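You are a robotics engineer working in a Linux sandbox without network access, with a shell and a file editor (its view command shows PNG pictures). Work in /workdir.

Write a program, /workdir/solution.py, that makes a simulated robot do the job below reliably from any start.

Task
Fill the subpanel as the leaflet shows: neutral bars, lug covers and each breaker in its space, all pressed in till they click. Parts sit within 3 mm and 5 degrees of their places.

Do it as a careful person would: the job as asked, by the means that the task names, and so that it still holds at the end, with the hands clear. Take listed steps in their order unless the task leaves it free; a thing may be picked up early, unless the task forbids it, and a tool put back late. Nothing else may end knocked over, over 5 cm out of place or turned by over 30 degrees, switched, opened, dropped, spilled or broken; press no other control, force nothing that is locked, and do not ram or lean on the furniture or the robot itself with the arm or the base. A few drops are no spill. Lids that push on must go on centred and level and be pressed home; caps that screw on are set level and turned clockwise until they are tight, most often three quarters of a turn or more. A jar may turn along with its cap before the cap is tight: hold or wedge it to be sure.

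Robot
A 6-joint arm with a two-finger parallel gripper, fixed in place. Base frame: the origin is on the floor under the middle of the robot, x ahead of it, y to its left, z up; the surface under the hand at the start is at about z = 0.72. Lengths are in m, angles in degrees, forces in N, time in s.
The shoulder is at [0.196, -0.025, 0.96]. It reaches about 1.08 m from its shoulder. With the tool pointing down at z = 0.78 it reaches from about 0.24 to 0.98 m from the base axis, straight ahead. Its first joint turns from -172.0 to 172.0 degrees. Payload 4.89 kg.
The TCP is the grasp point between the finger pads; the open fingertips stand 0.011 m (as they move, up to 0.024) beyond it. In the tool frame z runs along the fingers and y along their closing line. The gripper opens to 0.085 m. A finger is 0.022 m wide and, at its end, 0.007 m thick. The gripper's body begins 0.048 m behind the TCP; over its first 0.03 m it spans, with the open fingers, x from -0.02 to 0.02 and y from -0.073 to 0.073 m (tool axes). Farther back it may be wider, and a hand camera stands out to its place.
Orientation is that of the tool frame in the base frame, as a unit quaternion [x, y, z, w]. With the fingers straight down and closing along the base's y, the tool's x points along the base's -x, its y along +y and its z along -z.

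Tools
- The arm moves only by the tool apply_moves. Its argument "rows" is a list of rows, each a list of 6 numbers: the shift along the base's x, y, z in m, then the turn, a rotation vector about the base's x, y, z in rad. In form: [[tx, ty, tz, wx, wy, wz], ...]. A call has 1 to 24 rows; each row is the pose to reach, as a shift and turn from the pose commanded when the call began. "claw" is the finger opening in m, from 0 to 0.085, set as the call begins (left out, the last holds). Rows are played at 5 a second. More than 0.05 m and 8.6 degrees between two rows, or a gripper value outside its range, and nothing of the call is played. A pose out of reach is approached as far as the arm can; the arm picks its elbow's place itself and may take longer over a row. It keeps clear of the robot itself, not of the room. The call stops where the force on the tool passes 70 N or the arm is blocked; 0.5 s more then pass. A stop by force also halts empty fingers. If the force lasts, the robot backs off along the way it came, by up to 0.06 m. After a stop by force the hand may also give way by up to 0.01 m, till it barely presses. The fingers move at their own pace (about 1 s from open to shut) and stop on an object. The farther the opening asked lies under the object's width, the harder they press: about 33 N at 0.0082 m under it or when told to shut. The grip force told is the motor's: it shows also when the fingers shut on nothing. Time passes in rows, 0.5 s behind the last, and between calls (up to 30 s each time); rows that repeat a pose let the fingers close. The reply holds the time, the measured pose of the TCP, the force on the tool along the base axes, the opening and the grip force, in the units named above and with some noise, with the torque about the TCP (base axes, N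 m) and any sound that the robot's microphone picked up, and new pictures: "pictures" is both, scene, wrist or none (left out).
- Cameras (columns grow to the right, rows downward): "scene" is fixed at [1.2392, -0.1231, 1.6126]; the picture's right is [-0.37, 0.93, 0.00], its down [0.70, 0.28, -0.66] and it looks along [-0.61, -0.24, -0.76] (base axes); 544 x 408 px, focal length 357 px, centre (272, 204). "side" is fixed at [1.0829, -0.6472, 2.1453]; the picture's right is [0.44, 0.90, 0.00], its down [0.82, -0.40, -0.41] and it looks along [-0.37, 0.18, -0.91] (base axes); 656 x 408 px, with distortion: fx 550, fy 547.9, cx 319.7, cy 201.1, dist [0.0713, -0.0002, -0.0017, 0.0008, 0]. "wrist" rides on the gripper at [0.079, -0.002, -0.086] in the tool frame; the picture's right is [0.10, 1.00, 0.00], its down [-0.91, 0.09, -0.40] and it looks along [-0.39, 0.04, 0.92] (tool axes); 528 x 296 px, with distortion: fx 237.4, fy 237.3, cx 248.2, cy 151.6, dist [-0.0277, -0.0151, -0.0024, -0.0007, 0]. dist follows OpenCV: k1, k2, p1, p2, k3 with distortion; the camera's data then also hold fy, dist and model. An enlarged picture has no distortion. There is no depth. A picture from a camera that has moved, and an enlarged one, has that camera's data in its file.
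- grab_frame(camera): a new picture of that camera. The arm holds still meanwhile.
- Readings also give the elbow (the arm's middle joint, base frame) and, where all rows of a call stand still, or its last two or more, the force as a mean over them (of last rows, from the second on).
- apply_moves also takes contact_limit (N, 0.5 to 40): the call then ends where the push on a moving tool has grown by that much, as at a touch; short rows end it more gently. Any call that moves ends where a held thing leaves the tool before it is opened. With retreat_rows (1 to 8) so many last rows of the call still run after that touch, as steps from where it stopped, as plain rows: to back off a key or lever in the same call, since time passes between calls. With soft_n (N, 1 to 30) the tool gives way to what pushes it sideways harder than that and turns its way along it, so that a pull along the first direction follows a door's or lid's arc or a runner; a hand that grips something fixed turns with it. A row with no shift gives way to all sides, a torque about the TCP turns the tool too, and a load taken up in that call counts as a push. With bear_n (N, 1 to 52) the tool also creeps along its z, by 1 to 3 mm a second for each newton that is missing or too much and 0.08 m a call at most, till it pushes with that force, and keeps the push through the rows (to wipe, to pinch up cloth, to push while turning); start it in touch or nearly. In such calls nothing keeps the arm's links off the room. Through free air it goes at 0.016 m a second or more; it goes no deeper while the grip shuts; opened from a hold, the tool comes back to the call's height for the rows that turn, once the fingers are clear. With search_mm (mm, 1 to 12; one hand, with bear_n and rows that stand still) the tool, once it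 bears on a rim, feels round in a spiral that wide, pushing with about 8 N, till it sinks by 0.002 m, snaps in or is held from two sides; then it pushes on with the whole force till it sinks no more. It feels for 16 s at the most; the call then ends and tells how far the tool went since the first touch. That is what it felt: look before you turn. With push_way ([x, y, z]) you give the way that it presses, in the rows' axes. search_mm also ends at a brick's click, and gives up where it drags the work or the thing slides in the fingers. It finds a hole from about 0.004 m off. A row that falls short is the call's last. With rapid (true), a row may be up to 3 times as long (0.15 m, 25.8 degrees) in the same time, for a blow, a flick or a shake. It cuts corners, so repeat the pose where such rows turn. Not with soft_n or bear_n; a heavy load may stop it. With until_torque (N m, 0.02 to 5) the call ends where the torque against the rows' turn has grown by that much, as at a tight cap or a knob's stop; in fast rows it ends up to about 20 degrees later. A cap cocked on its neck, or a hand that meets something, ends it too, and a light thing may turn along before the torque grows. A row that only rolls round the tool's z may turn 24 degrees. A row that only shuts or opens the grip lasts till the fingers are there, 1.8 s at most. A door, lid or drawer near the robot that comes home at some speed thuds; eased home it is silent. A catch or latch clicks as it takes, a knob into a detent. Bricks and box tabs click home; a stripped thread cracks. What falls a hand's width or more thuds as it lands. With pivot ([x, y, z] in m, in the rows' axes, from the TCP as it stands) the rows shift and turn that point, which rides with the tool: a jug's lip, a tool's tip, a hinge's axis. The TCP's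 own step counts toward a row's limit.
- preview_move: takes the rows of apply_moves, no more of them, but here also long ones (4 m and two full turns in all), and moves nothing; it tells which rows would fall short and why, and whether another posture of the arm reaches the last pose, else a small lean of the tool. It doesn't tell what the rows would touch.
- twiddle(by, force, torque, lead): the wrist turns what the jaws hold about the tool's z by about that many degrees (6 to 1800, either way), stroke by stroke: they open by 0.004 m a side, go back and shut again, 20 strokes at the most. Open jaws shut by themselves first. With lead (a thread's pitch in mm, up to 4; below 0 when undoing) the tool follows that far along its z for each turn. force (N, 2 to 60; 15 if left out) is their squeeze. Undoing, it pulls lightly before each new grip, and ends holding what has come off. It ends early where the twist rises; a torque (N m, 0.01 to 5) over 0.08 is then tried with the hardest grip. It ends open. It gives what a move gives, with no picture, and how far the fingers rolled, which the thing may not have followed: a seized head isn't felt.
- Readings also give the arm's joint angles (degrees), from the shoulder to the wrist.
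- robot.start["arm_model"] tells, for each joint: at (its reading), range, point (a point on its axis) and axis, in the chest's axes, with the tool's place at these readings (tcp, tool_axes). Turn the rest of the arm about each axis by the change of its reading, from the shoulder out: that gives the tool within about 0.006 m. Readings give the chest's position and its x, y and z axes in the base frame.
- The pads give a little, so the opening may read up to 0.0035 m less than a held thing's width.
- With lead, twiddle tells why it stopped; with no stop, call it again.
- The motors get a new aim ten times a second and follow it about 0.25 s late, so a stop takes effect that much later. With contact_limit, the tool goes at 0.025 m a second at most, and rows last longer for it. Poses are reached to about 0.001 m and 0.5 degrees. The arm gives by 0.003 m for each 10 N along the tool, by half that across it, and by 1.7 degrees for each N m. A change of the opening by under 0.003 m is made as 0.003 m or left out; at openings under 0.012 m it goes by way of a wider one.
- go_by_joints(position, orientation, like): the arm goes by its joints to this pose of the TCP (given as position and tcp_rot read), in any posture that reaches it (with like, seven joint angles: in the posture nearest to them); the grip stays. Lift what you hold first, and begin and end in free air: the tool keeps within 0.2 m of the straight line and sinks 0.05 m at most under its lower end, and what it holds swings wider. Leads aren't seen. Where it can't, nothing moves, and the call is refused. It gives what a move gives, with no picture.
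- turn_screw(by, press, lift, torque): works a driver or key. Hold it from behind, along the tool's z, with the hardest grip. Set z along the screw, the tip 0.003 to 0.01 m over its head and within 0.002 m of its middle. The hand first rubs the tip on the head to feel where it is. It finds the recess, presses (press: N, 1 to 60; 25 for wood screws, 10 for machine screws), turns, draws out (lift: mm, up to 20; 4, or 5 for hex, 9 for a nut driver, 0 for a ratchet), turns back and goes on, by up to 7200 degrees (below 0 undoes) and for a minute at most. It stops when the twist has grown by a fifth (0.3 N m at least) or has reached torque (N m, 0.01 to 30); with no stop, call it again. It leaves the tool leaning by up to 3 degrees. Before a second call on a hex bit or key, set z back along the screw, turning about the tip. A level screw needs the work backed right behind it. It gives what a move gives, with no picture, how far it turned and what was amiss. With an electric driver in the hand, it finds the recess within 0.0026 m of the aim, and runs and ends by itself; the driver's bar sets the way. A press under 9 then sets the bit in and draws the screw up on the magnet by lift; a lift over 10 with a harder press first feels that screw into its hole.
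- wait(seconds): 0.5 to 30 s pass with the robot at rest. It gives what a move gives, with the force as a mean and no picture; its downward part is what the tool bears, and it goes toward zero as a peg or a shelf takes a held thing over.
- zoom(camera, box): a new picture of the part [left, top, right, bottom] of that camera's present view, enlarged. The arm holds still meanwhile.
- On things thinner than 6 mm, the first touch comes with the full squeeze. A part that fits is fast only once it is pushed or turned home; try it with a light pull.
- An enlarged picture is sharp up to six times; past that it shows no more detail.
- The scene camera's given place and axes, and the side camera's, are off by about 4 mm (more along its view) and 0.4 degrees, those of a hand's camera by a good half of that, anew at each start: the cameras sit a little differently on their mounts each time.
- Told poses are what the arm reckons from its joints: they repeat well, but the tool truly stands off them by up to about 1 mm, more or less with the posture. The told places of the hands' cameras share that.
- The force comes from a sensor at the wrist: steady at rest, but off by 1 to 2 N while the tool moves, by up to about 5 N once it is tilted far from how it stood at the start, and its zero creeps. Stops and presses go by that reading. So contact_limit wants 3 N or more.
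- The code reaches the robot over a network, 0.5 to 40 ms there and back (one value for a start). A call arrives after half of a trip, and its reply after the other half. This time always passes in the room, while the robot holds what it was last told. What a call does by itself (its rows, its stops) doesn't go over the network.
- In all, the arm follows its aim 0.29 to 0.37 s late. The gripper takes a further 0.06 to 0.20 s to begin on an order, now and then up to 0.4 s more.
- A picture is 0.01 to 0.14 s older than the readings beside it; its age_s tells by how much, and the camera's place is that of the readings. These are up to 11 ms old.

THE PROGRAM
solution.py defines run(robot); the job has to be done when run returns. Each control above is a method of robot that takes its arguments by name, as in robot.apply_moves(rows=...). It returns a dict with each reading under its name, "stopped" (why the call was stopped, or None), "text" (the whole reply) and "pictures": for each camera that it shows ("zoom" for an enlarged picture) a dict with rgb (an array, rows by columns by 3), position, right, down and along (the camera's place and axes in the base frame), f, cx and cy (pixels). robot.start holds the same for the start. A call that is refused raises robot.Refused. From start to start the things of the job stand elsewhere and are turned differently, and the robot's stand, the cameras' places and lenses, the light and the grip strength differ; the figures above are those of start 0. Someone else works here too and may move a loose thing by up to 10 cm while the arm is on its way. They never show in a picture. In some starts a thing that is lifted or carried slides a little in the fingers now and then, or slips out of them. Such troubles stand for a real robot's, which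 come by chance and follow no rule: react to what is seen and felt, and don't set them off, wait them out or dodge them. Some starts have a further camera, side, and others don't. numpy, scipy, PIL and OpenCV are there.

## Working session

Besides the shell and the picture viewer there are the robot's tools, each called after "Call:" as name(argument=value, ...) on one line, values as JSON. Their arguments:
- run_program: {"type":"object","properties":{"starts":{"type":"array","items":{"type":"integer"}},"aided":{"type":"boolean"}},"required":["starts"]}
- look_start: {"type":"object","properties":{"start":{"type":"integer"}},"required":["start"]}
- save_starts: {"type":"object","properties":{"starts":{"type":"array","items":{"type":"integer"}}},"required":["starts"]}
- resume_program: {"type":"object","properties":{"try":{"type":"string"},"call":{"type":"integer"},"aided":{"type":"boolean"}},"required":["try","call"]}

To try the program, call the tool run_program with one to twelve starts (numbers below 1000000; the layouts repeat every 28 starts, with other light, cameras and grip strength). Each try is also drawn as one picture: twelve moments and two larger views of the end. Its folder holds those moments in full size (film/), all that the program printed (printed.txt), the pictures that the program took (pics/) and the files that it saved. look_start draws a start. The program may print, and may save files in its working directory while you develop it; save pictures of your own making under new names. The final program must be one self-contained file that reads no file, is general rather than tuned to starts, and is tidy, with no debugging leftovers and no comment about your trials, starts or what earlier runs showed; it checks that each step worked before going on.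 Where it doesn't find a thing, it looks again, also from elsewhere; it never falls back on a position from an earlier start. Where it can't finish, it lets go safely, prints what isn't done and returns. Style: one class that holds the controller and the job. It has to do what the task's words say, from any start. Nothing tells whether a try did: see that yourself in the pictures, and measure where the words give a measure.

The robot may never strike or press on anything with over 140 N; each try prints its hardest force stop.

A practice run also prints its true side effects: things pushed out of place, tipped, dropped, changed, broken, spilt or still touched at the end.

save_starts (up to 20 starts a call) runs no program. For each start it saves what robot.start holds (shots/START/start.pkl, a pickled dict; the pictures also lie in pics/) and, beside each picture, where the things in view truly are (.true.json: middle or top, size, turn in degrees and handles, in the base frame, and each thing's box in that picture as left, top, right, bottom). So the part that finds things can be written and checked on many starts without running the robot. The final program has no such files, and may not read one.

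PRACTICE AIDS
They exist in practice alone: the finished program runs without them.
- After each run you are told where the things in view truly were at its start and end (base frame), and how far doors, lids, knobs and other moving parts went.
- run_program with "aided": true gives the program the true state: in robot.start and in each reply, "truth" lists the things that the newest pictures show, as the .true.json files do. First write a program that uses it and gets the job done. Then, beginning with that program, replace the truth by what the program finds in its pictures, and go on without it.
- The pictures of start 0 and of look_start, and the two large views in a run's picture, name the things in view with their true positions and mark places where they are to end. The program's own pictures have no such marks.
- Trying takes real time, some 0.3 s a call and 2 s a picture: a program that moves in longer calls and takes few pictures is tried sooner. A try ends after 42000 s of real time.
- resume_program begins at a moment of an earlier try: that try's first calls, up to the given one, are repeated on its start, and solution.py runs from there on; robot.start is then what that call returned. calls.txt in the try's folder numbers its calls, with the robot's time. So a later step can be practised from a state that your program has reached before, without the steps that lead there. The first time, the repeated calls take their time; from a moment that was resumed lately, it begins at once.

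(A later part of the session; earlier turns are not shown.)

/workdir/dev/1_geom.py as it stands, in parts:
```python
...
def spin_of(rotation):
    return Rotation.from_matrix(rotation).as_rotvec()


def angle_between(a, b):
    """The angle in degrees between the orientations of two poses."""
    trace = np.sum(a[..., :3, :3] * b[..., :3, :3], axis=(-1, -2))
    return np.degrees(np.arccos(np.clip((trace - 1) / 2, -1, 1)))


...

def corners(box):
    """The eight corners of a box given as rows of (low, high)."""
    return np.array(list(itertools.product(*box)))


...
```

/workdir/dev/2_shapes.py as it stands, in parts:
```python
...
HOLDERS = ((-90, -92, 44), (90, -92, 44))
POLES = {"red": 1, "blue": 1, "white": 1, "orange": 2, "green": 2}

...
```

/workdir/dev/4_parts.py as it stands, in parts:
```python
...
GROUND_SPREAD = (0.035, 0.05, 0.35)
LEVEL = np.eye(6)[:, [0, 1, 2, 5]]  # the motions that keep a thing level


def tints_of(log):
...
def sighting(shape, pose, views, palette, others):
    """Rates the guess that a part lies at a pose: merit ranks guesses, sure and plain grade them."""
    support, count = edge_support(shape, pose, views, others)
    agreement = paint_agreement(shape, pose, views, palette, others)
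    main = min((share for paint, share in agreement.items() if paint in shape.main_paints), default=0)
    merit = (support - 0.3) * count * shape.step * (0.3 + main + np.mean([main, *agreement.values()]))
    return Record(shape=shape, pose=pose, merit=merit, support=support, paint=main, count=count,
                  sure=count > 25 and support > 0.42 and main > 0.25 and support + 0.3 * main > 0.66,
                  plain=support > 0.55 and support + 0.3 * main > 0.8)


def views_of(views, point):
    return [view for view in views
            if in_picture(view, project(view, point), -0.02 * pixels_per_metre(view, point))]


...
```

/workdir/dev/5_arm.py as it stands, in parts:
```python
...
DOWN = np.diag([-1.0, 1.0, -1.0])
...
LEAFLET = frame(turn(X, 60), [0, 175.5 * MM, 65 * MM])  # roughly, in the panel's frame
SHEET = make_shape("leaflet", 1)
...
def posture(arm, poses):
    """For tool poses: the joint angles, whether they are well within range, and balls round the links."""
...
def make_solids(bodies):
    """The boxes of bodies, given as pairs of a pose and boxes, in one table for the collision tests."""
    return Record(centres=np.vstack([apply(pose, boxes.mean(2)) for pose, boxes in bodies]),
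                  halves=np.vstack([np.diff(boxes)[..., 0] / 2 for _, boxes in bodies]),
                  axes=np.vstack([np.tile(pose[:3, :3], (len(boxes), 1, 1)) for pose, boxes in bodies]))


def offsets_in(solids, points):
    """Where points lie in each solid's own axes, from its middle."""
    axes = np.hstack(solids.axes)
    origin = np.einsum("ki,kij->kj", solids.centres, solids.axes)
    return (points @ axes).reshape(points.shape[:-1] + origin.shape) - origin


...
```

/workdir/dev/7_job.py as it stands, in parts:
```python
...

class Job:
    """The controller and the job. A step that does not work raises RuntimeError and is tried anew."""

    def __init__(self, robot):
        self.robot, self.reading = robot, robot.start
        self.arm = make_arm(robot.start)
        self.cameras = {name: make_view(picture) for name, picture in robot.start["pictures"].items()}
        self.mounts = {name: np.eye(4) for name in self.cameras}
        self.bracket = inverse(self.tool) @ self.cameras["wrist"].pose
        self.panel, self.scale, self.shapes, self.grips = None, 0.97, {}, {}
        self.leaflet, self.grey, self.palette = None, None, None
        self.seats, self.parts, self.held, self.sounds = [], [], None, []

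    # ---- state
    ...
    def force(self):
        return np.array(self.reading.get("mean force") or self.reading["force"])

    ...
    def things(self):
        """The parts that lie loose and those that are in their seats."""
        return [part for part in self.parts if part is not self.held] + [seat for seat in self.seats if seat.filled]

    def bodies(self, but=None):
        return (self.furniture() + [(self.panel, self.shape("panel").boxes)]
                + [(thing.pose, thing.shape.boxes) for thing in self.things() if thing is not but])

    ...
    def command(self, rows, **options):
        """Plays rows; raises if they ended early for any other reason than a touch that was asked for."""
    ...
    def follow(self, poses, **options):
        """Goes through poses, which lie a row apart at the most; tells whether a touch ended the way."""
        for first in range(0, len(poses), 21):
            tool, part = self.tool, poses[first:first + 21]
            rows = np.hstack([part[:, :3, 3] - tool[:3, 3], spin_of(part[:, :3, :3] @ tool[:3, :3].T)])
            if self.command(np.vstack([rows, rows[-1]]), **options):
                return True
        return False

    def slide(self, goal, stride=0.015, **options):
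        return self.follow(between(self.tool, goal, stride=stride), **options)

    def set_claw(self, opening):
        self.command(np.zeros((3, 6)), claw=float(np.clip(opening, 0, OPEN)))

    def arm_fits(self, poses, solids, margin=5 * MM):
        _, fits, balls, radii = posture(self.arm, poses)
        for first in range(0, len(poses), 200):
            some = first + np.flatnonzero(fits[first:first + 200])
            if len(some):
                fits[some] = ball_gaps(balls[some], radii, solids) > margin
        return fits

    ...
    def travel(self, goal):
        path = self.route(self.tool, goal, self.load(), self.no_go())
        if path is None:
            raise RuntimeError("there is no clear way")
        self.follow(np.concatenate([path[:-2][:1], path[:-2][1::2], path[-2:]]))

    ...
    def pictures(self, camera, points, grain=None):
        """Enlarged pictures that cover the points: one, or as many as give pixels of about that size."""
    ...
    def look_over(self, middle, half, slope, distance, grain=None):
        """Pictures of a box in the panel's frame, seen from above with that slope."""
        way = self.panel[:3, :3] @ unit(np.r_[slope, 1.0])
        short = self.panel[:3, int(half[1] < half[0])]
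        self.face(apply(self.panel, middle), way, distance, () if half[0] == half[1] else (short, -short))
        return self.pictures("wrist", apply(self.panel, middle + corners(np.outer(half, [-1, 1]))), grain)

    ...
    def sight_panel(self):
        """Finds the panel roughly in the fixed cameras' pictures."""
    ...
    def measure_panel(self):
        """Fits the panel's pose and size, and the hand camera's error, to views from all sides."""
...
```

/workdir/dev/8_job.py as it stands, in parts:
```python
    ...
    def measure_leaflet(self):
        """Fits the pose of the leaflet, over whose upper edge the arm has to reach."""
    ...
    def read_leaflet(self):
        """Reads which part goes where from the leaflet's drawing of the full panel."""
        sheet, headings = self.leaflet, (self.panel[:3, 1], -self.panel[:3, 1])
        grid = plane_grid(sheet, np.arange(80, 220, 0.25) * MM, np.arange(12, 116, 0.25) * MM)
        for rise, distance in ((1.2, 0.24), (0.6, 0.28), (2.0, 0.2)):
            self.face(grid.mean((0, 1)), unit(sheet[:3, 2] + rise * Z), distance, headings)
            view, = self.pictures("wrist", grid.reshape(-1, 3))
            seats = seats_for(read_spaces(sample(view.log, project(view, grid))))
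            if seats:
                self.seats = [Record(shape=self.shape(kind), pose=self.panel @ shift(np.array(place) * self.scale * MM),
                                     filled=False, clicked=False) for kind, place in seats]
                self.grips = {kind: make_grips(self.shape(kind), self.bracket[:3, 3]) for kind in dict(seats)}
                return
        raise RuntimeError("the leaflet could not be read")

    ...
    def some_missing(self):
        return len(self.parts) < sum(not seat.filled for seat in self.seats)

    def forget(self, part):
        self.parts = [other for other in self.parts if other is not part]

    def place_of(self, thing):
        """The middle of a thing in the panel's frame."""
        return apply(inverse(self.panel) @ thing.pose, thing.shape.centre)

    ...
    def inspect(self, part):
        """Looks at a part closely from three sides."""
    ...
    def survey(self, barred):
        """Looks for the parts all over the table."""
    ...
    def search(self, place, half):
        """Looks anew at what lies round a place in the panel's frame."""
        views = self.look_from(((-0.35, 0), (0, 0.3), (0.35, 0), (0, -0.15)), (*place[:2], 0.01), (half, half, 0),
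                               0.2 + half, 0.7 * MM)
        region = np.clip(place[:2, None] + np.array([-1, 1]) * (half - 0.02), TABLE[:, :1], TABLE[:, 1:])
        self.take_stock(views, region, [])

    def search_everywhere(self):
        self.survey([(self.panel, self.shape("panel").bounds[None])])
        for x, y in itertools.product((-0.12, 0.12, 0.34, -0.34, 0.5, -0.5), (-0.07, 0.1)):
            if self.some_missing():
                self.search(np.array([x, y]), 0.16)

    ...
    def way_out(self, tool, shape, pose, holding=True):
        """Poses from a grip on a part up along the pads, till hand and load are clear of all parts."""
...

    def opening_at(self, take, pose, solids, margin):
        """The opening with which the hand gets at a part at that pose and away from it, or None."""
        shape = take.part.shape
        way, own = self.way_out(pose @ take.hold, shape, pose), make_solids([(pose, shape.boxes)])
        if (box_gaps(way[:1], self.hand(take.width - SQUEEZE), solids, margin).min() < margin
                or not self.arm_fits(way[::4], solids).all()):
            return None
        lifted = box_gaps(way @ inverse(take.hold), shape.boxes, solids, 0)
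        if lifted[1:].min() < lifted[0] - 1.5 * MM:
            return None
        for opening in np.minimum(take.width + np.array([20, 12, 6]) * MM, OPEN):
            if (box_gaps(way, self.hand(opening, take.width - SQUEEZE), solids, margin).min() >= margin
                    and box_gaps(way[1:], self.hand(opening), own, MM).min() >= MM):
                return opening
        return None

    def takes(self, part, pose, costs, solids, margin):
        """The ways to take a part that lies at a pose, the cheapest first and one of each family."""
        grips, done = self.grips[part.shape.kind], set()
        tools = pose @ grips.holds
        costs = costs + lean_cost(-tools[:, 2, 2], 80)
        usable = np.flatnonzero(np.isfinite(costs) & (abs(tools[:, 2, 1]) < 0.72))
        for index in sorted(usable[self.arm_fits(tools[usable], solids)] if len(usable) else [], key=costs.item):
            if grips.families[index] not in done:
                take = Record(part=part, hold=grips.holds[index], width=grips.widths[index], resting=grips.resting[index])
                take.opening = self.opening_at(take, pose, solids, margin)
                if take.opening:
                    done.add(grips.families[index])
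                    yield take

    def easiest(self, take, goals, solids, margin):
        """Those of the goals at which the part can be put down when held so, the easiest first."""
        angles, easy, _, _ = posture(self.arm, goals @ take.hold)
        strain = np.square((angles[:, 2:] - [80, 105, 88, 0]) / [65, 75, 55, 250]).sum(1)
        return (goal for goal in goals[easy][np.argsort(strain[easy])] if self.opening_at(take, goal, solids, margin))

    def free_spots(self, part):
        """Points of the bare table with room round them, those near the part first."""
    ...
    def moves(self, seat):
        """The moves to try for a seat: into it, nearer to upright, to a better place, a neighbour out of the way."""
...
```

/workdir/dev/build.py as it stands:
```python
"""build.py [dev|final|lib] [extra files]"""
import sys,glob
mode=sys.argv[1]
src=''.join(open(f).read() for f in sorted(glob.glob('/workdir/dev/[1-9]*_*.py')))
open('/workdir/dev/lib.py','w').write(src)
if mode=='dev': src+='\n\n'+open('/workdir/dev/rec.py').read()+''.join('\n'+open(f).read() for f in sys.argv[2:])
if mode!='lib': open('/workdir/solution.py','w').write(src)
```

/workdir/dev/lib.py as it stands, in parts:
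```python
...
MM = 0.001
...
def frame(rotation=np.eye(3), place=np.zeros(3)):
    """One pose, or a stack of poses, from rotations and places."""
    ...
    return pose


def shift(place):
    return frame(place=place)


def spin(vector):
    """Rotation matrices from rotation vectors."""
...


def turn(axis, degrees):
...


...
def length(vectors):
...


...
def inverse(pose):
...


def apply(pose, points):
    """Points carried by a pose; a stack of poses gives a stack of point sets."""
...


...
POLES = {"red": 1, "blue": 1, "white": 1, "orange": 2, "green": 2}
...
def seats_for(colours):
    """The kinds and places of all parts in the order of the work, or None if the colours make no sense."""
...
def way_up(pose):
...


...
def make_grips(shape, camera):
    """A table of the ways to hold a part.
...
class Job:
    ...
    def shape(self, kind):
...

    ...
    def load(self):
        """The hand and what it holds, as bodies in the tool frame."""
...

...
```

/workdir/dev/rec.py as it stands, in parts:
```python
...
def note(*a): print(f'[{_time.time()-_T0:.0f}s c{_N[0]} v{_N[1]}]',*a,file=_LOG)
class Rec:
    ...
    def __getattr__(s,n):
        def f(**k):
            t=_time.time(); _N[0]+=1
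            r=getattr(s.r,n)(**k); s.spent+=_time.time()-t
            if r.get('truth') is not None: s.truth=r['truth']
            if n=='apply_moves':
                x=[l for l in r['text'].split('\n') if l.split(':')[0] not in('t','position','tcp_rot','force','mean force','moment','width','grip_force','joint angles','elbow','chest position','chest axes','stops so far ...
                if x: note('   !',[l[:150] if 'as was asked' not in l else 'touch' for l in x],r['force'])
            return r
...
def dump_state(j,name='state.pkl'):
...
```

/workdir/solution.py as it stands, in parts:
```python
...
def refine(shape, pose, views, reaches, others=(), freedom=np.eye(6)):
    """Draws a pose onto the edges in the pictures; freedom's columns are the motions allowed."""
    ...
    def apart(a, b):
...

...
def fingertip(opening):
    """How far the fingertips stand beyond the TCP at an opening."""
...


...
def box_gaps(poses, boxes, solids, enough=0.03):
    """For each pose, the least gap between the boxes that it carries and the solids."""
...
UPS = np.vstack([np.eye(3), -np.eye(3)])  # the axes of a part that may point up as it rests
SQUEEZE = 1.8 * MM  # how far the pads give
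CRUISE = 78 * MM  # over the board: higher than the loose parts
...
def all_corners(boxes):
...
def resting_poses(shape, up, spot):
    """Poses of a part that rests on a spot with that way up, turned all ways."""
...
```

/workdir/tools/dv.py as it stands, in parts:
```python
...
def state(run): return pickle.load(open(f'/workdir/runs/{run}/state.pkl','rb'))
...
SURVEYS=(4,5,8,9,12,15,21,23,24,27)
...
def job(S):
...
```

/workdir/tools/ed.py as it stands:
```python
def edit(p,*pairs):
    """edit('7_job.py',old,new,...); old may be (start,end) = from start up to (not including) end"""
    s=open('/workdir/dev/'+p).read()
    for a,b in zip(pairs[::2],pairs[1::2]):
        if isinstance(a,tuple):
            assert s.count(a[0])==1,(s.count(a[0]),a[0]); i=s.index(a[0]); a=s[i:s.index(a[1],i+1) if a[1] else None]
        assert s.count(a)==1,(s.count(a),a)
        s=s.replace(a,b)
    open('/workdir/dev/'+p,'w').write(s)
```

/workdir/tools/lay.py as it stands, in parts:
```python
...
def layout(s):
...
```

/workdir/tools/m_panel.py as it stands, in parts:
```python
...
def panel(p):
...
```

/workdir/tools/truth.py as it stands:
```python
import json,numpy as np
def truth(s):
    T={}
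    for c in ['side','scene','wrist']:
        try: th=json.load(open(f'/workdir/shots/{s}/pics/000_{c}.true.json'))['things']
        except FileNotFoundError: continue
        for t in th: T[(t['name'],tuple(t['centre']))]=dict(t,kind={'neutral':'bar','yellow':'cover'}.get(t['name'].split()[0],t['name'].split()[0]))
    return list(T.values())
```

```bash
cd /workdir && python3 dev/build.py lib && cat > tools/t_plan.py <<'E'
import sys; sys.path.insert(0,'/workdir/tools')
from dv import *
def setup(s):
    if s in SURVEYS:
        S=state(f'011_start{s}'); S['panel']=shift(S['scale']*MM*Z)@S['panel']; j=job(S); j.leaflet=j.panel@LEAFLET
        found=pickle.load(open(f'/workdir/runs/011_start{s}/found.pkl','rb'))
    else:
        S=state(f'013_start{s}'); j=job(S); found=[(p.shape.kind,p.pose) for p in j.parts]
    j.shapes={}
    seats=seats_for([dict(o='orange',r='red',w='white',b='blue',g='green')[c] for c in 'oorrwbbrbwrbgg'])
    j.seats=[Record(shape=j.shape(k),pose=j.panel@shift(np.array(p)*j.scale*MM),filled=False,clicked=False) for k,p in seats]
    j.grips={k:make_grips(j.shape(k),j.bracket[:3,3]) for k in dict(seats)}
    j.parts=[Record(shape=j.shape(k),pose=P) for k,P in found]
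    j.parts=[p for p in j.parts if j.place_of(p)[2]<.045]
    return j
lean=lambda T:np.degrees(np.arccos(np.clip(-T[2,2],-1,1)))
E
cat > /tmp/r.py <<'E'
import sys; sys.path.insert(0,'/workdir/tools')
from t_plan import *
for s in (2,5,9,12,6,25,8,10):
    j=setup(s); sol=make_solids([(j.leaflet,SHEET.boxes[:1])])
    def gap(P):
        a,e,b,r=posture(j.arm,P); e=((a>[-120,-30,8,-20,20,-175])&(a<[160,85,145,200,150,175])).all(1)
        beyond=np.maximum(abs(offsets_in(sol,b))-sol.halves,0)
        return np.where(e,(length(beyond).min(2)-r).min(1),-.099)*1000
    print('== ',s,'axis',apply(inverse(j.panel),j.arm.origin),len(j.parts))
    for p in j.parts:
        c=apply(p.pose,p.shape.centre); up=way_up(p.pose)
        if up==2 and p.shape.kind in POLES: c=c+.03*Z
        else: c=c+.008*Z
        g0=gap(frame(turn(Z,[0,90])@DOWN,c)).max()
        if g0>8: continue
        o=''
        for th in (10,20,30,40):
            az=np.arange(0,360,15); R=j.panel[:3,:3]@spin(np.radians(th)*(turn(Z,az)@Y))@DOWN
            g=np.maximum(gap(frame(R,c)),gap(frame(R@turn(Z,90),c))); o+=' %d°: %.0f@%d'%(th,g.max(),az[g.argmax()])
        ax=(inverse(j.panel)@p.pose)[:2,1]
        print(p.shape.kind,j.place_of(p),'up',up,'y-axis %.0f'%np.degrees(np.arctan2(ax[1],ax[0])),'R %.3f'%length((c-j.arm.origin)[:2]),'gap %.0f'%g0,o)
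E
python3 /tmp/r.py
```

```text
==  2 axis [0.04 0.68 0.23] 16
red [-0.33 -0.11  0.03] up 2 y-axis -90 R 0.876 gap -5  10°: 31@75 20°: 42@90 30°: 47@105 40°: 44@105
white [-0.45 -0.14  0.01] up 0 y-axis 118 R 0.959 gap -99  10°: -76@60 20°: -51@60 30°: -35@60 40°: -34@60
==  5 axis [0.02 0.6  0.22] 16
white [-0.42 -0.16  0.01] up 0 y-axis -76 R 0.878 gap -42  10°: -23@60 20°: -11@75 30°: -7@75 40°: -11@90
white [0.36 0.18 0.01] up 0 y-axis 96 R 0.542 gap 3  10°: 46@285 20°: 71@285 30°: 89@285 40°: 100@270
==  9 axis [0.05 0.59 0.23] 16
bar [-0.29  0.1   0.01] up 2 y-axis 124 R 0.597 gap 8  10°: 38@210 20°: 54@165 30°: 54@150 40°: 50@150
white [-0.44 -0.13  0.01] up 0 y-axis -138 R 0.872 gap -45  10°: -23@60 20°: -13@75 30°: -10@75 40°: -13@90
cover [ 0.27  0.19 -0.  ] up 3 y-axis -156 R 0.460 gap -46  10°: -1@285 20°: 42@300 30°: 78@285 40°: 97@285
==  12 axis [0.03 0.7  0.22] 16
white [-0.27 -0.11  0.03] up 2 y-axis -90 R 0.862 gap 5  10°: 37@60 20°: 36@30 30°: 32@135 40°: 29@135
white [-0.44 -0.1   0.01] up 0 y-axis 87 R 0.932 gap -99  10°: -61@60 20°: -27@60 30°: -15@60 40°: -17@60
red [ 0.38 -0.11  0.03] up 2 y-axis -90 R 0.882 gap -8  10°: 27@120 20°: 45@120 30°: 47@135 40°: 38@150
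cover [ 0.27  0.2  -0.  ] up 3 y-axis -152 R 0.550 gap -48  10°: -11@285 20°: 22@285 30°: 41@285 40°: 51@270
blue [-0.32 -0.11  0.03] up 2 y-axis -90 R 0.884 gap -26  10°: 16@75 20°: 29@105 30°: 32@105 40°: 34@105
==  6 axis [0.06 0.68 0.22] 16
cover [0.28 0.16 0.01] up 2 y-axis -88 R 0.565 gap -16  10°: 22@285 20°: 49@285 30°: 66@285 40°: 73@270
white [-0.46 -0.09  0.01] up 0 y-axis 62 R 0.932 gap -99  10°: -57@60 20°: -23@60 30°: -12@60 40°: -15@60
blue [-0.33 -0.11  0.03] up 2 y-axis 90 R 0.883 gap -16  10°: 24@75 20°: 31@30 30°: 30@120 40°: 28@120
==  25 axis [-0.05  0.72  0.23] 16
red [ 0.26 -0.11  0.03] up 2 y-axis 90 R 0.886 gap -8  10°: 28@120 20°: 47@120 30°: 44@150 40°: 32@150
cover [ 0.28  0.23 -0.  ] up 5 y-axis -59 R 0.589 gap -46  10°: -19@105 20°: 13@90 30°: 36@90 40°: 44@75
blue [ 0.38 -0.11  0.03] up 2 y-axis -90 R 0.934 gap -99  10°: -29@120 20°: 3@120 30°: 15@120 40°: 11@120
red [ 0.32 -0.11  0.03] up 2 y-axis -90 R 0.908 gap -41  10°: 4@120 20°: 28@120 30°: 34@135 40°: 24@150
white [-0.42 -0.13  0.01] up 0 y-axis -81 R 0.933 gap -99  10°: -58@60 20°: -24@75 30°: -12@75 40°: -14@75
==  8 axis [-0.08  0.61  0.22] 16
white [-0.45 -0.15  0.  ] up 0 y-axis 138 R 0.845 gap -21  10°: -4@75 20°: 5@75 30°: 5@75 40°: 0@90
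==  10 axis [-0.03  0.71  0.22] 16
white [ 0.33 -0.11  0.03] up 2 y-axis 89 R 0.890 gap -18  10°: 21@120 20°: 40@120 30°: 43@135 40°: 34@150
red [ 0.2  -0.16  0.03] up 2 y-axis -15 R 0.898 gap -47  10°: 8@105 20°: 33@105 30°: 39@105 40°: 33@120
white [-0.39 -0.11  0.03] up 2 y-axis -90 R 0.893 gap -39  10°: 8@75 20°: 31@75 30°: 40@75 40°: 37@75
red [-0.33 -0.11  0.03] up 2 y-axis 90 R 0.871 gap -6  10°: 31@75 20°: 48@90 30°: 51@105 40°: 47@105
```

```bash
cd /workdir && cat > /tmp/r.py <<'E'
import sys; sys.path.insert(0,'/workdir/tools')
from lay import *
for s in range(28):
    j,T,n=layout(s); sol=make_solids([(j.leaflet,SHEET.boxes[:1])])
    def gap(P):
        a,e,b,r=posture(j.arm,P)
        beyond=np.maximum(abs(offsets_in(sol,b))-sol.halves,0)
        return np.where(e,(length(beyond).min(2)-r).min(1),-.099)*1000
    pts=np.array([(-90,-92,70),(90,-92,70),(-140,88,72),(-65,88,72),(-152,0,87),(0,0,87),(152,0,87)])*MM*j.scale
    print(s,'%.3f'%j.scale,apply(inverse(j.panel),j.arm.origin),gap(j.panel@frame(DOWN,pts)).round(),gap(j.panel@frame(DOWN,pts+.06*Z)).round())
E
python3 /tmp/r.py
```

```text
0 0.965 [-0.06  0.72  0.23] [70. 66. 17. 25. 65. 76. 81.] [ 95.  91.  55.  62.  99. 107. 111.]
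1 0.995 [-0.    0.69  0.22] [81. 84. 14. 20. 67. 78. 89.] [103. 108.  50.  56. 101. 111. 119.]
2 0.994 [0.04 0.68 0.23] [82. 92. 11. 17. 66. 78. 90.] [104. 116.  43.  51. 100. 110. 119.]
3 0.989 [-0.03  0.62  0.23] [ 88. 105.  22.  30.  85.  99. 114.] [106. 125.  51.  60. 115. 126. 139.]
4 0.976 [-0.08  0.61  0.23] [ 87. 102.  27.  35.  89. 104. 119.] [105. 122.  57.  66. 118. 131. 143.]
5 0.950 [0.02 0.6  0.22] [ 72.  93.  12.  22.  80.  93. 107.] [ 88. 112.  42.  52. 109. 119. 132.]
6 0.987 [0.06 0.68 0.22] [79. 91. 10. 15. 64. 75. 87.] [101. 115.  41.  49.  98. 108. 117.]
7 0.960 [-0.04  0.61  0.23] [ 85. 102.  23.  32.  87. 102. 117.] [102. 122.  52.  62. 116. 128. 141.]
8 0.934 [-0.08  0.61  0.22] [ 88. 101.  27.  36.  86.  99. 112.] [106. 121.  58.  67. 113. 126. 137.]
9 0.942 [0.05 0.59 0.23] [ 63.  86.   8.  17.  79.  91. 106.] [ 79. 104.  38.  47.  97. 118. 132.]
10 0.990 [-0.03  0.71  0.22] [69. 71. 13. 20. 63. 75. 82.] [ 92.  94.  51.  58.  98. 106. 113.]
11 0.956 [0.06 0.6  0.23] [ 67.  91.   7.  15.  80.  92. 107.] [ 84. 109.  37.  45. 103. 119. 133.]
12 0.986 [0.03 0.7  0.22] [68. 78.  9. 15. 60. 72. 82.] [ 90. 101.  46.  52.  95. 104. 112.]
13 0.953 [0.05 0.6  0.23] [ 71.  93.   9.  17.  81.  93. 108.] [ 87. 112.  39.  47. 107. 120. 135.]
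14 0.930 [-0.    0.73  0.22] [54. 60. 11. 18. 54. 65. 71.] [ 79.  86.  50.  55.  89.  97. 103.]
15 0.951 [-0.02  0.62  0.22] [ 82.  99.  21.  28.  81.  93. 108.] [100. 119.  50.  59. 110. 121. 133.]
16 0.926 [-0.04  0.72  0.23] [69. 69. 18. 26. 63. 74. 79.] [ 97.  96.  55.  61.  97. 105. 110.]
17 0.964 [-0.03  0.71  0.23] [75. 78. 16. 23. 66. 77. 85.] [100. 102.  53.  60. 100. 109. 116.]
18 0.967 [-0.01  0.64  0.23] [ 90. 106.  20.  26.  80.  92. 105.] [109. 127.  49.  58. 109. 121. 131.]
19 0.950 [0.01 0.67 0.22] [86. 94. 14. 20. 67. 78. 89.] [108. 118.  49.  56. 100. 109. 118.]
20 0.996 [0.03 0.61 0.23] [ 75.  97.  10.  19.  81.  94. 108.] [ 92. 116.  40.  49. 111. 122. 135.]
21 0.934 [-0.08  0.65  0.23] [ 99. 107.  26.  35.  81.  93. 104.] [119. 130.  59.  67. 111. 122. 131.]
22 0.993 [0.01 0.63 0.22] [ 81. 100.  15.  22.  77.  89. 103.] [ 98. 119.  44.  53. 108. 118. 129.]
23 0.943 [0.1  0.61 0.22] [62. 87.  5. 11. 72. 83. 95.] [ 78. 105.  35.  42.  98. 111. 123.]
24 0.985 [0.06 0.65 0.22] [77. 99.  9. 16. 69. 80. 92.] [ 95. 118.  39.  47. 101. 110. 120.]
25 0.973 [-0.05  0.72  0.22] [66. 62. 16. 23. 63. 74. 79.] [ 90.  87.  54.  61.  98. 105. 110.]
26 0.987 [-0.07  0.67  0.22] [94. 89. 20. 28. 75. 87. 95.] [116. 113.  55.  63. 107. 116. 124.]
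27 0.972 [-0.06  0.63  0.23] [ 92. 106.  24.  32.  84.  97. 110.] [111. 126.  56.  64. 113. 126. 136.]
```

```bash
cd /workdir
cat > dev/9_job.py <<'E'

    # ---- handling the parts

    def holding_at(self, pose):
        """The tool's pose at which the held part has that pose."""
        return pose @ inverse(self.held.grip)

    def confirm(self, part):
        """Looks from the hand whether a part still lies where it was seen; if not, looks for it."""
        views = self.pictures("wrist", apply(part.pose, corners(part.shape.bounds + [-0.015, 0.015])))
        found = refit(part.shape, part.pose, views, self.palette, self.bodies(part), FLAT)
        if found.support > 0.4 and apart(part.shape, found.pose, part.pose) < 3 * MM:
            part.pose = found.pose
            return True
        if part.doubted:
            return True
        before = part.pose
        self.look_again(part)
        part.doubted = apart(part.shape, before, part.pose) < 2 * MM
        return False

    def look_again(self, part):
        place = self.place_of(part)
        self.inspect(part)
        if self.some_missing():
            self.astray = place

    def pick(self, move):
        """Takes a part as planned; tells whether it was still in its place."""
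        part = move.part
        self.set_claw(move.opening)
        self.travel(self.way_out(part.pose @ move.reach, part.shape, part.pose, holding=False)[-1])
        if not self.confirm(part):
            return False
        part.doubted, self.astray = False, self.place_of(part)
        if self.slide(part.pose @ move.reach, contact_limit=7):
            raise RuntimeError("the fingers met something on their way to the part")
        self.set_claw(0)
        if abs(self.reading["width"] + SQUEEZE - move.width) > 3 * MM + 0.01 * angle_between(move.hold, move.reach) / 20:
            self.set_claw(move.opening)
            raise RuntimeError("the fingers did not close on the part")
        way = self.way_out(self.tool, part.shape, part.pose)
        self.held, self.astray, part.grip, part.width = part, None, inverse(move.hold), move.width
        self.slide(way[-1], 0.01)
        self.measure_grip()
        return True

    def measure_grip(self):
        """Measures how the held part sits between the pads."""
        part, tool = self.held, self.tool
        pose, freedom = tool @ part.grip, np.kron(np.eye(2), tool[:3, :3])[:, [0, 1, 2, 4, 5]]
        views = self.pictures("wrist", apply(pose, corners(part.shape.bounds + [-0.01, 0.01])))
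        found = refit(part.shape, pose, views, self.palette, self.bodies(), freedom)
        if found.support < 0.4 or abs(self.reading["width"] + SQUEEZE - part.width) > 3 * MM:
            raise RuntimeError("the part does not sit in the fingers as it should")
        part.grip = inverse(tool) @ found.pose

    def carry(self, goal):
        """Brings the held part over a goal; gives the opening with which it can be let go there."""
        part = self.held
        self.travel(self.way_out(self.holding_at(goal), part.shape, goal)[-1])
        self.measure_grip()

    def opening_for(self, goal):
        """The opening with which the held part can be let go at a goal."""
        take, solids = Record(part=self.held, hold=inverse(self.held.grip), width=self.held.width), make_solids(self.bodies())
        for margin in (3 * MM, MM, -0.3 * MM):
            opening = self.opening_at(take, take.hold, goal, solids, margin)
            if opening:
                return opening
        raise RuntimeError("held so, the part cannot be put there")

    def let_go(self, opening):
        part = self.held
        part.pose, self.held = self.tool @ part.grip, None
        self.set_claw(opening)
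        self.slide(self.way_out(self.tool, part.shape, part.pose, holding=False)[-1], 0.01)

    def set_down(self, goal):
        """Puts the held part on the table."""
        part = self.held
        self.carry(goal)
        opening, tool = self.opening_for(shift(3 * MM * Z) @ goal), self.holding_at(goal)
        if self.slide(shift(8 * MM * Z) @ tool, contact_limit=5):
            raise RuntimeError("something lies where the part was to be set down")
        self.slide(shift(-5 * MM * Z) @ tool, MM, contact_limit=3.5)
        self.let_go(opening)

    def put_away(self, choice):
        """Gets rid of a held part whose move went wrong, at one of the free spots of the table."""
        part, solids = self.held, make_solids(self.bodies())
        take = Record(part=part, hold=inverse(part.grip), width=self.reading["width"] + SQUEEZE)
        spots, ups = np.roll(self.free_spots(part), -choice, 0), np.argsort(UPS @ take.hold[:3, 2])[:2]
        for height, spot, up in itertools.product((0, 0.01), spots, ups):
            for goal in self.easiest(take, resting_poses(part.shape, up, spot + height * Z), solids, MM):
                tool = self.holding_at(goal)
                self.travel(self.way_out(tool, part.shape, goal)[-1])
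                self.slide(shift(-0.02 * Z) @ tool, 3 * MM, contact_limit=4)
                self.let_go(self.opening_at(take, take.hold, goal, solids, MM))
                return self.look_again(part)
        raise RuntimeError("there is no room to put the part down")

    def sight_seat(self, goal):
        """A goal in the panel, corrected by a picture of the panel around it."""
        shape, held = self.shape("panel"), (self.tool @ self.held.grip, self.held.shape.bounds[None] + [-2 * MM, 2 * MM])
        views = self.pictures("wrist", apply(goal, corners([(-0.09, 0.09), (-0.09, 0.09), (0, 0)])), 0.45 * MM)
        others = [held] + [(thing.pose, thing.shape.boxes + [-MM, MM]) for thing in self.things()]
        seen = refine(shape, self.panel, views, (2, 1.5, 1, 1, 0.7, 0.7), others, LEVEL) @ inverse(self.panel) @ goal
        return seen if apart(self.held.shape, seen, goal) < 2.5 * MM else goal

    def press(self, most, unloaded):
        """Pushes down ever harder till a click is heard or the force is reached, then eases off."""
        start, pushed = self.tool, np.zeros(6)
        while not self.clicked() and (self.force - unloaded)[2] < most and pushed[2] > -0.05:
            step = np.r_[0.15 * MM * (self.force - unloaded)[:2], -2.5 * MM, motion(self.tool, start)[3:]]
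            pushed += step
            self.command([step] * 3)
        if pushed.any():
            back = motion(start, self.tool) - pushed
            self.command([back / 2, back, back])

    def clicked(self):
        catches = [sound for sound in self.sounds if sound != "thud"]
        return bool(catches) and catches[-1] != "pop"

    def insert(self, goal, seat):
        """Lowers the held part into its seat and presses it in."""
        part, breaker = self.held, seat.shape.kind in POLES
        entry = ENTRIES.get(seat.shape.kind, ENTRIES["breaker"]) * seat.shape.size
        gate, aside = shift((entry + 4 * MM) * Z), shift(3 * MM * breaker * self.panel[:3, 0])
        self.carry(aside @ goal)
        self.opening_for(goal)
        self.slide(self.way_out(self.holding_at(aside @ goal), part.shape, goal)[-1])
        if self.slide(self.holding_at(gate @ aside @ goal), contact_limit=5):
            self.astray = self.place_of(seat)
            raise RuntimeError("something lies over the seat")
        goal, self.sounds = self.sight_seat(goal), []
        for offset in np.array([(0, 0, 0), (0, 0, 0), (0.7, 0, 0), (0, 0.8, 0), (0, -0.8, 0), (-0.7, 0, 0),
                                (0.7, 0.8, 0), (0.7, -0.8, 0), (-0.7, 0.8, 0), (-0.7, -0.8, 0)]) * MM:
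            self.measure_grip()
            opening, tool = self.opening_for(goal), self.holding_at(goal @ shift(offset))
            self.slide(gate @ tool)
            self.slide(shift(-2 * MM * Z) @ gate @ tool, contact_limit=5)
            unloaded = self.force
            self.slide(shift(-2 * MM * Z) @ tool, 1.5 * MM, contact_limit=5)
            if self.tool[2, 3] - tool[2, 3] < entry - 2 * MM:
                break
            self.slide(gate @ tool)
        else:
            self.astray = self.place_of(seat)
            raise RuntimeError("the part does not go into its seat")
        self.press(60 if breaker else 30, unloaded)
        seat.filled, seat.clicked = True, self.clicked()
        self.forget(part)
        self.let_go(opening)

    def press_home(self, seat):
        """Presses a part that sits in its seat with the fingertips."""
        shape, solids = seat.shape, make_solids(self.bodies(seat))
        if shape.kind in POLES:
            opening, top = np.ptp(shape.boxes[1, 1]) + 3 * MM, shape.boxes[0, 2, 1] + MM
        else:
            opening, top = 0, shape.bounds[2, 1] + MM * (shape.kind == "bar")
        tools = seat.pose @ frame(turn(Z, [180, 0]) @ DOWN, (top + fingertip(opening)) * Z)
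        tool = tools[self.arm_fits(tools, solids, 0).argmax()]
        above = self.way_out(tool, shape, seat.pose, holding=False)[-1]
        self.set_claw(opening)
        self.travel(above)
        unloaded, self.sounds = self.force, []
        touched = self.slide(shift(-4 * MM * Z) @ tool, 3 * MM, contact_limit=5)
        if touched and self.tool[2, 3] < tool[2, 3] + 8 * MM:
            self.press(60, unloaded)
        seat.clicked = self.clicked() or (touched and self.tool[2, 3] < tool[2, 3] + 2 * MM)
        if not seat.clicked:
            seat.filled, self.astray = False, self.place_of(seat)
        self.slide(above)

    def check_seats(self):
        """Looks whether each part sits in its place; one that does not seem to has to be pressed again."""
        views = [view for x in (-0.09, 0.09) for slope in ((-0.3, -0.15), (0.3, 0.1))
                 for view in self.look_over(np.array([x, 0, 0.06]), (0.11, 0.12, 0), slope, 0.27, 0.6 * MM)]
        for seat in self.seats:
            if seat.filled:
                near = views_of(views, apply(seat.pose, seat.shape.centre))
                found = refit(seat.shape, seat.pose, near, self.palette, self.bodies(seat), np.eye(6))
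                seat.clicked &= found.sure and apart(seat.shape, found.pose, seat.pose) < 3 * MM

    # ---- the whole job

    def retreat(self):
        """Lifts the hand clear after a step that failed, and notes if it has lost its part."""
        place = apply(inverse(self.panel), self.tool[:3, 3])
        for _ in range(3):
            lowest = min(apply(self.tool @ pose, all_corners(boxes))[:, 2].min() for pose, boxes in self.load())
            try:
                self.slide(shift(max(self.panel[2, 3] + CRUISE + 0.025 - lowest, 0.02) * Z) @ self.tool, 0.01)
                break
            except RuntimeError:
                continue
        if self.held and self.reading["width"] < 5 * MM:
            self.forget(self.held)
            self.held, self.astray = None, place

    def advance(self, seat):
        """Takes the next step toward filling a seat."""
        if self.held:
            self.put_away(seat.tries)
        elif self.astray is not None:
            place, self.astray = self.astray, None
            self.search(place, 0.16)
        elif seat.filled:
            self.press_home(seat)
        else:
            move = next(filter(None, self.moves(seat)), None)
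            if move is None:
                seat.tries += 4
                self.search_everywhere()
            elif self.pick(move):
                self.insert(move.goal, seat) if move.final else self.set_down(move.goal)

    def fill_seats(self):
        while seat := next((seat for seat in self.seats if not seat.clicked and seat.tries < MOST_TRIES), None):
            seat.tries += 1
            try:
                self.advance(seat)
            except RuntimeError as error:
                print(f"{seat.shape.kind}: {error}")
                self.retreat()

    def work(self):
        self.sight_panel()
        self.measure_panel()
        self.measure_leaflet()
        self.read_leaflet()
        self.survey([(self.panel, self.shape("panel").bounds[None])])
        self.fill_seats()
        self.check_seats()
        self.fill_seats()


def run(robot):
    Job(robot).work()
E
python3 - <<'E'
import sys; sys.path.insert(0,'tools')
from ed import edit
edit('1_geom.py','def corners(box):','''def motion(a, b):
    """The shift and turn that lead from one pose to another, or to each of a stack."""
    return np.concatenate([b[..., :3, 3] - a[:3, 3], spin_of(b[..., :3, :3] @ a[:3, :3].T)], -1)


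def corners(box):''')
edit('2_shapes.py','POLES = {','ENTRIES = {"bar": 5.6, "cover": 18.8, "breaker": 12.0}  # how far over its seat a part meets its guides\nPOLES = {')
edit('4_parts.py','# the motions that keep a thing level\n','# the motions that keep a thing level\nFLAT = np.eye(6)[:, [0, 1, 5]]  # and those that also keep it at its height\n',
 'paint=main, count=count,','paint=main, count=count, doubted=False,',
 'def views_of(','''def apart(shape, a, b):
    """How far a part's corners move at the most between two poses."""
    return length(apply(a - b, corners(shape.bounds))).max()


def views_of(''')
edit('7_job.py','class Job:','MOST_TRIES = 16  # steps for one seat\n\n\nclass Job:',
 'self.seats, self.parts, self.held, self.sounds = [], [], None, []','self.seats, self.parts, self.held, self.sounds = [], [], None, []\n        self.astray = None  # a place in the panel\'s frame where things are not as they were seen',
 '''            tool, part = self.tool, poses[first:first + 21]
            rows = np.hstack([part[:, :3, 3] - tool[:3, 3], spin_of(part[:, :3, :3] @ tool[:3, :3].T)])
''','''            rows = motion(self.tool, poses[first:first + 21])
''')
edit('8_job.py','filled=False, clicked=False)','filled=False, clicked=False, tries=0)',
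 'def opening_at(self, take, pose, solids, margin):','def opening_at(self, take, hold, pose, solids, margin):',
 'self.way_out(pose @ take.hold, shape, pose), make','self.way_out(pose @ hold, shape, pose), make',
 'box_gaps(way @ inverse(take.hold), shape.boxes','box_gaps(way @ inverse(hold), shape.boxes',
 'take.opening = self.opening_at(take, pose, solids, margin)','take.reach = take.hold\n                take.opening = self.opening_at(take, take.reach, pose, solids, margin)',
 'if self.opening_at(take, goal, solids, margin))','if self.opening_at(take, take.hold, goal, solids, margin))')
E
cat > dev/x_full.py <<'E'
def _six(T): return '(%s|%s)'%(' '.join('%.1f'%v for v in T[:3,3]*1000),' '.join('%.1f'%v for v in np.degrees(spin_of(T[:3,:3]))))
def _lean(T): return np.degrees(np.arccos(np.clip(-T[2,2],-1,1)))
def _wrap(name,before=None,after=None):
    f=getattr(Job,name)
    def g(self,*a,**k):
        old=getattr(self,'tag',''); self.tag=name
        try:
            b=before(self,*a,**k) if before else None
            r=f(self,*a,**k)
            if after: after(self,b,r,*a,**k)
            return r
        except RuntimeError as e:
            if name=='advance': note('ERR',str(e)[:90],[fr.name for fr in _tb.extract_tb(e.__traceback__) if fr.name not in('g','advance','follow','command')],(apply(inverse(self.panel),self.tool[:3,3])*1000).round())
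            raise
        finally: self.tag=old
    setattr(Job,name,g)
_LAST={}; _FITS=open('fits.pkl','wb')
_refit=refit
def refit(shape,pose,views,palette,others,freedom):
    r=_refit(shape,pose,views,palette,others,freedom); _LAST['r']=r; _LAST['p']=pose
    _pk.dump(dict(kind=shape.kind,pose=pose,views=[v.index for v in views],others=others,freedom=freedom,found=r.pose,support=r.support),_FITS); _FITS.flush()
    c=shift(shape.centre); note('    fit',_J[0].tag,shape.kind,'sup %.2f n%d'%(r.support,r.count),_six(inverse(pose@c)@r.pose@c),'w%.1f'%(_J[0].reading['width']*1000),_true(shape,r.pose))
    return r
def _true(shape,pose):
    T=_J[0].robot.truth
    if not T: return ''
    T=T['things'] if isinstance(T,dict) else T
    d=[(np.array(t['centre'])-apply(pose,shape.centre))@pose[:3,:3]*1000 for t in T if 'centre' in t]
    return 'true '+str(min(d,key=length).round(1)) if d else ''
def _parts(j,*a,**k): note(j.tag,len(j.parts),'parts of',sum(not s.filled for s in j.seats),' '.join('%s^%d@%d,%d'%(p.shape.kind[:2],way_up(p.pose),*(j.place_of(p)[:2]*100)) for p in j.parts if p.pose[2,2]<.99)); _snap(j)
def _snap(j,*a):
    _pk.dump(dict(call=_N[0],view=_N[1],parts=[(p.shape.kind,p.pose) for p in j.parts],seats=[(s.filled,s.clicked) for s in j.seats],held=j.held and (j.held.shape.kind,j.held.grip,j.held.width),reading={k:v for k,v in j.reading.items() if k!='pictures'},astray=j.astray),_SN); _SN.flush()
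_SN=open('snaps.pkl','wb')
for _n in('measure_panel','measure_leaflet','measure_grip','confirm','check_seats'): _wrap(_n)
_wrap('read_leaflet',None,lambda j,*a:(note('scale %.3f'%j.scale,''.join(s.shape.kind[0] for s in j.seats)),dump_state(j)))
_wrap('survey',None,lambda j,*a:(_parts(j),dump_state(j)))
for _n in('search','inspect'): _wrap(_n,_snap,_parts)
_wrap('advance',_snap)
_wrap('pick',lambda j,m:note('PICK',m.part.shape.kind,'up',way_up(m.part.pose),(j.place_of(m.part)*1000).round(),'lean %.0f>%.0f skew %.0f w%.0f+%.0f'%(_lean(m.part.pose@m.reach),_lean(m.goal@m.hold),angle_between(m.hold,m.reach),m.width*1000,(m.opening-m.width)*1000),'SEAT' if m.final else ('table',way_up(m.goal),(apply(inverse(j.panel),m.goal[:3,3])*1000).round())))
_wrap('sight_seat',None,lambda j,b,r,g:note('    seat',_six(inverse(g)@r)))
_wrap('put_away',lambda j,*a:note('PUT AWAY'))
_wrap('press_home',lambda j,s:note('PRESS HOME',s.shape.kind),lambda j,b,r,s:note('   ->',s.filled,s.clicked))
def _ins(j,g,s): j.goal=g
def _ins2(j,b,r,g,s): j.goal=None; note('   -> clicked',s.clicked)
_wrap('insert',_ins,_ins2)
_cmd=Job.command
def _c(j,rows,**k):
    r=_cmd(j,rows,**k)
    if getattr(j,'tag','')=='insert' and j.held:
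        P=inverse(j.goal)@j.tool@j.held.grip
        if P[2,3]<.025 and length(P[:2,3])<.01: note('      at',_six(P),'F',(j.force@j.goal[:3,:3]).round(),'M',(np.array(j.reading['moment'])@j.goal[:3,:3]).round(1),'T' if r else '',*j.sounds[-2:])
    if getattr(j,'tag','')=='press_home': note('      at',(apply(inverse(j.panel),j.tool[:3,3])*1000).round(1),'F',j.force.round(),'T' if r else '',*j.sounds[-2:])
    return r
Job.command=_c
_J=[None]; _print=print
def print(*a): pass
def run(robot):
    j=_J[0]=Job(Rec(robot))
    try: j.work()
    except Exception: note(_tb.format_exc()); _print('crashed')
    note('END',j.robot.spent,'t',j.reading['t']); _print(sum(s.clicked for s in j.seats),'clicked')
E
sed -i "s/if x: note('   !',\[l\[:150\] if 'as was asked' not in l else 'touch' for l in x\],r\['force'\])/x=[l[:110] for l in x if 'as was asked' not in l and l!='heard: snap']\n                if x: note('   !',x,r['force'])/" dev/rec.py
python3 dev/build.py dev dev/x_full.py && python3 -c "import ast;ast.parse(open('solution.py').read())"
```

```text
(no output)
```

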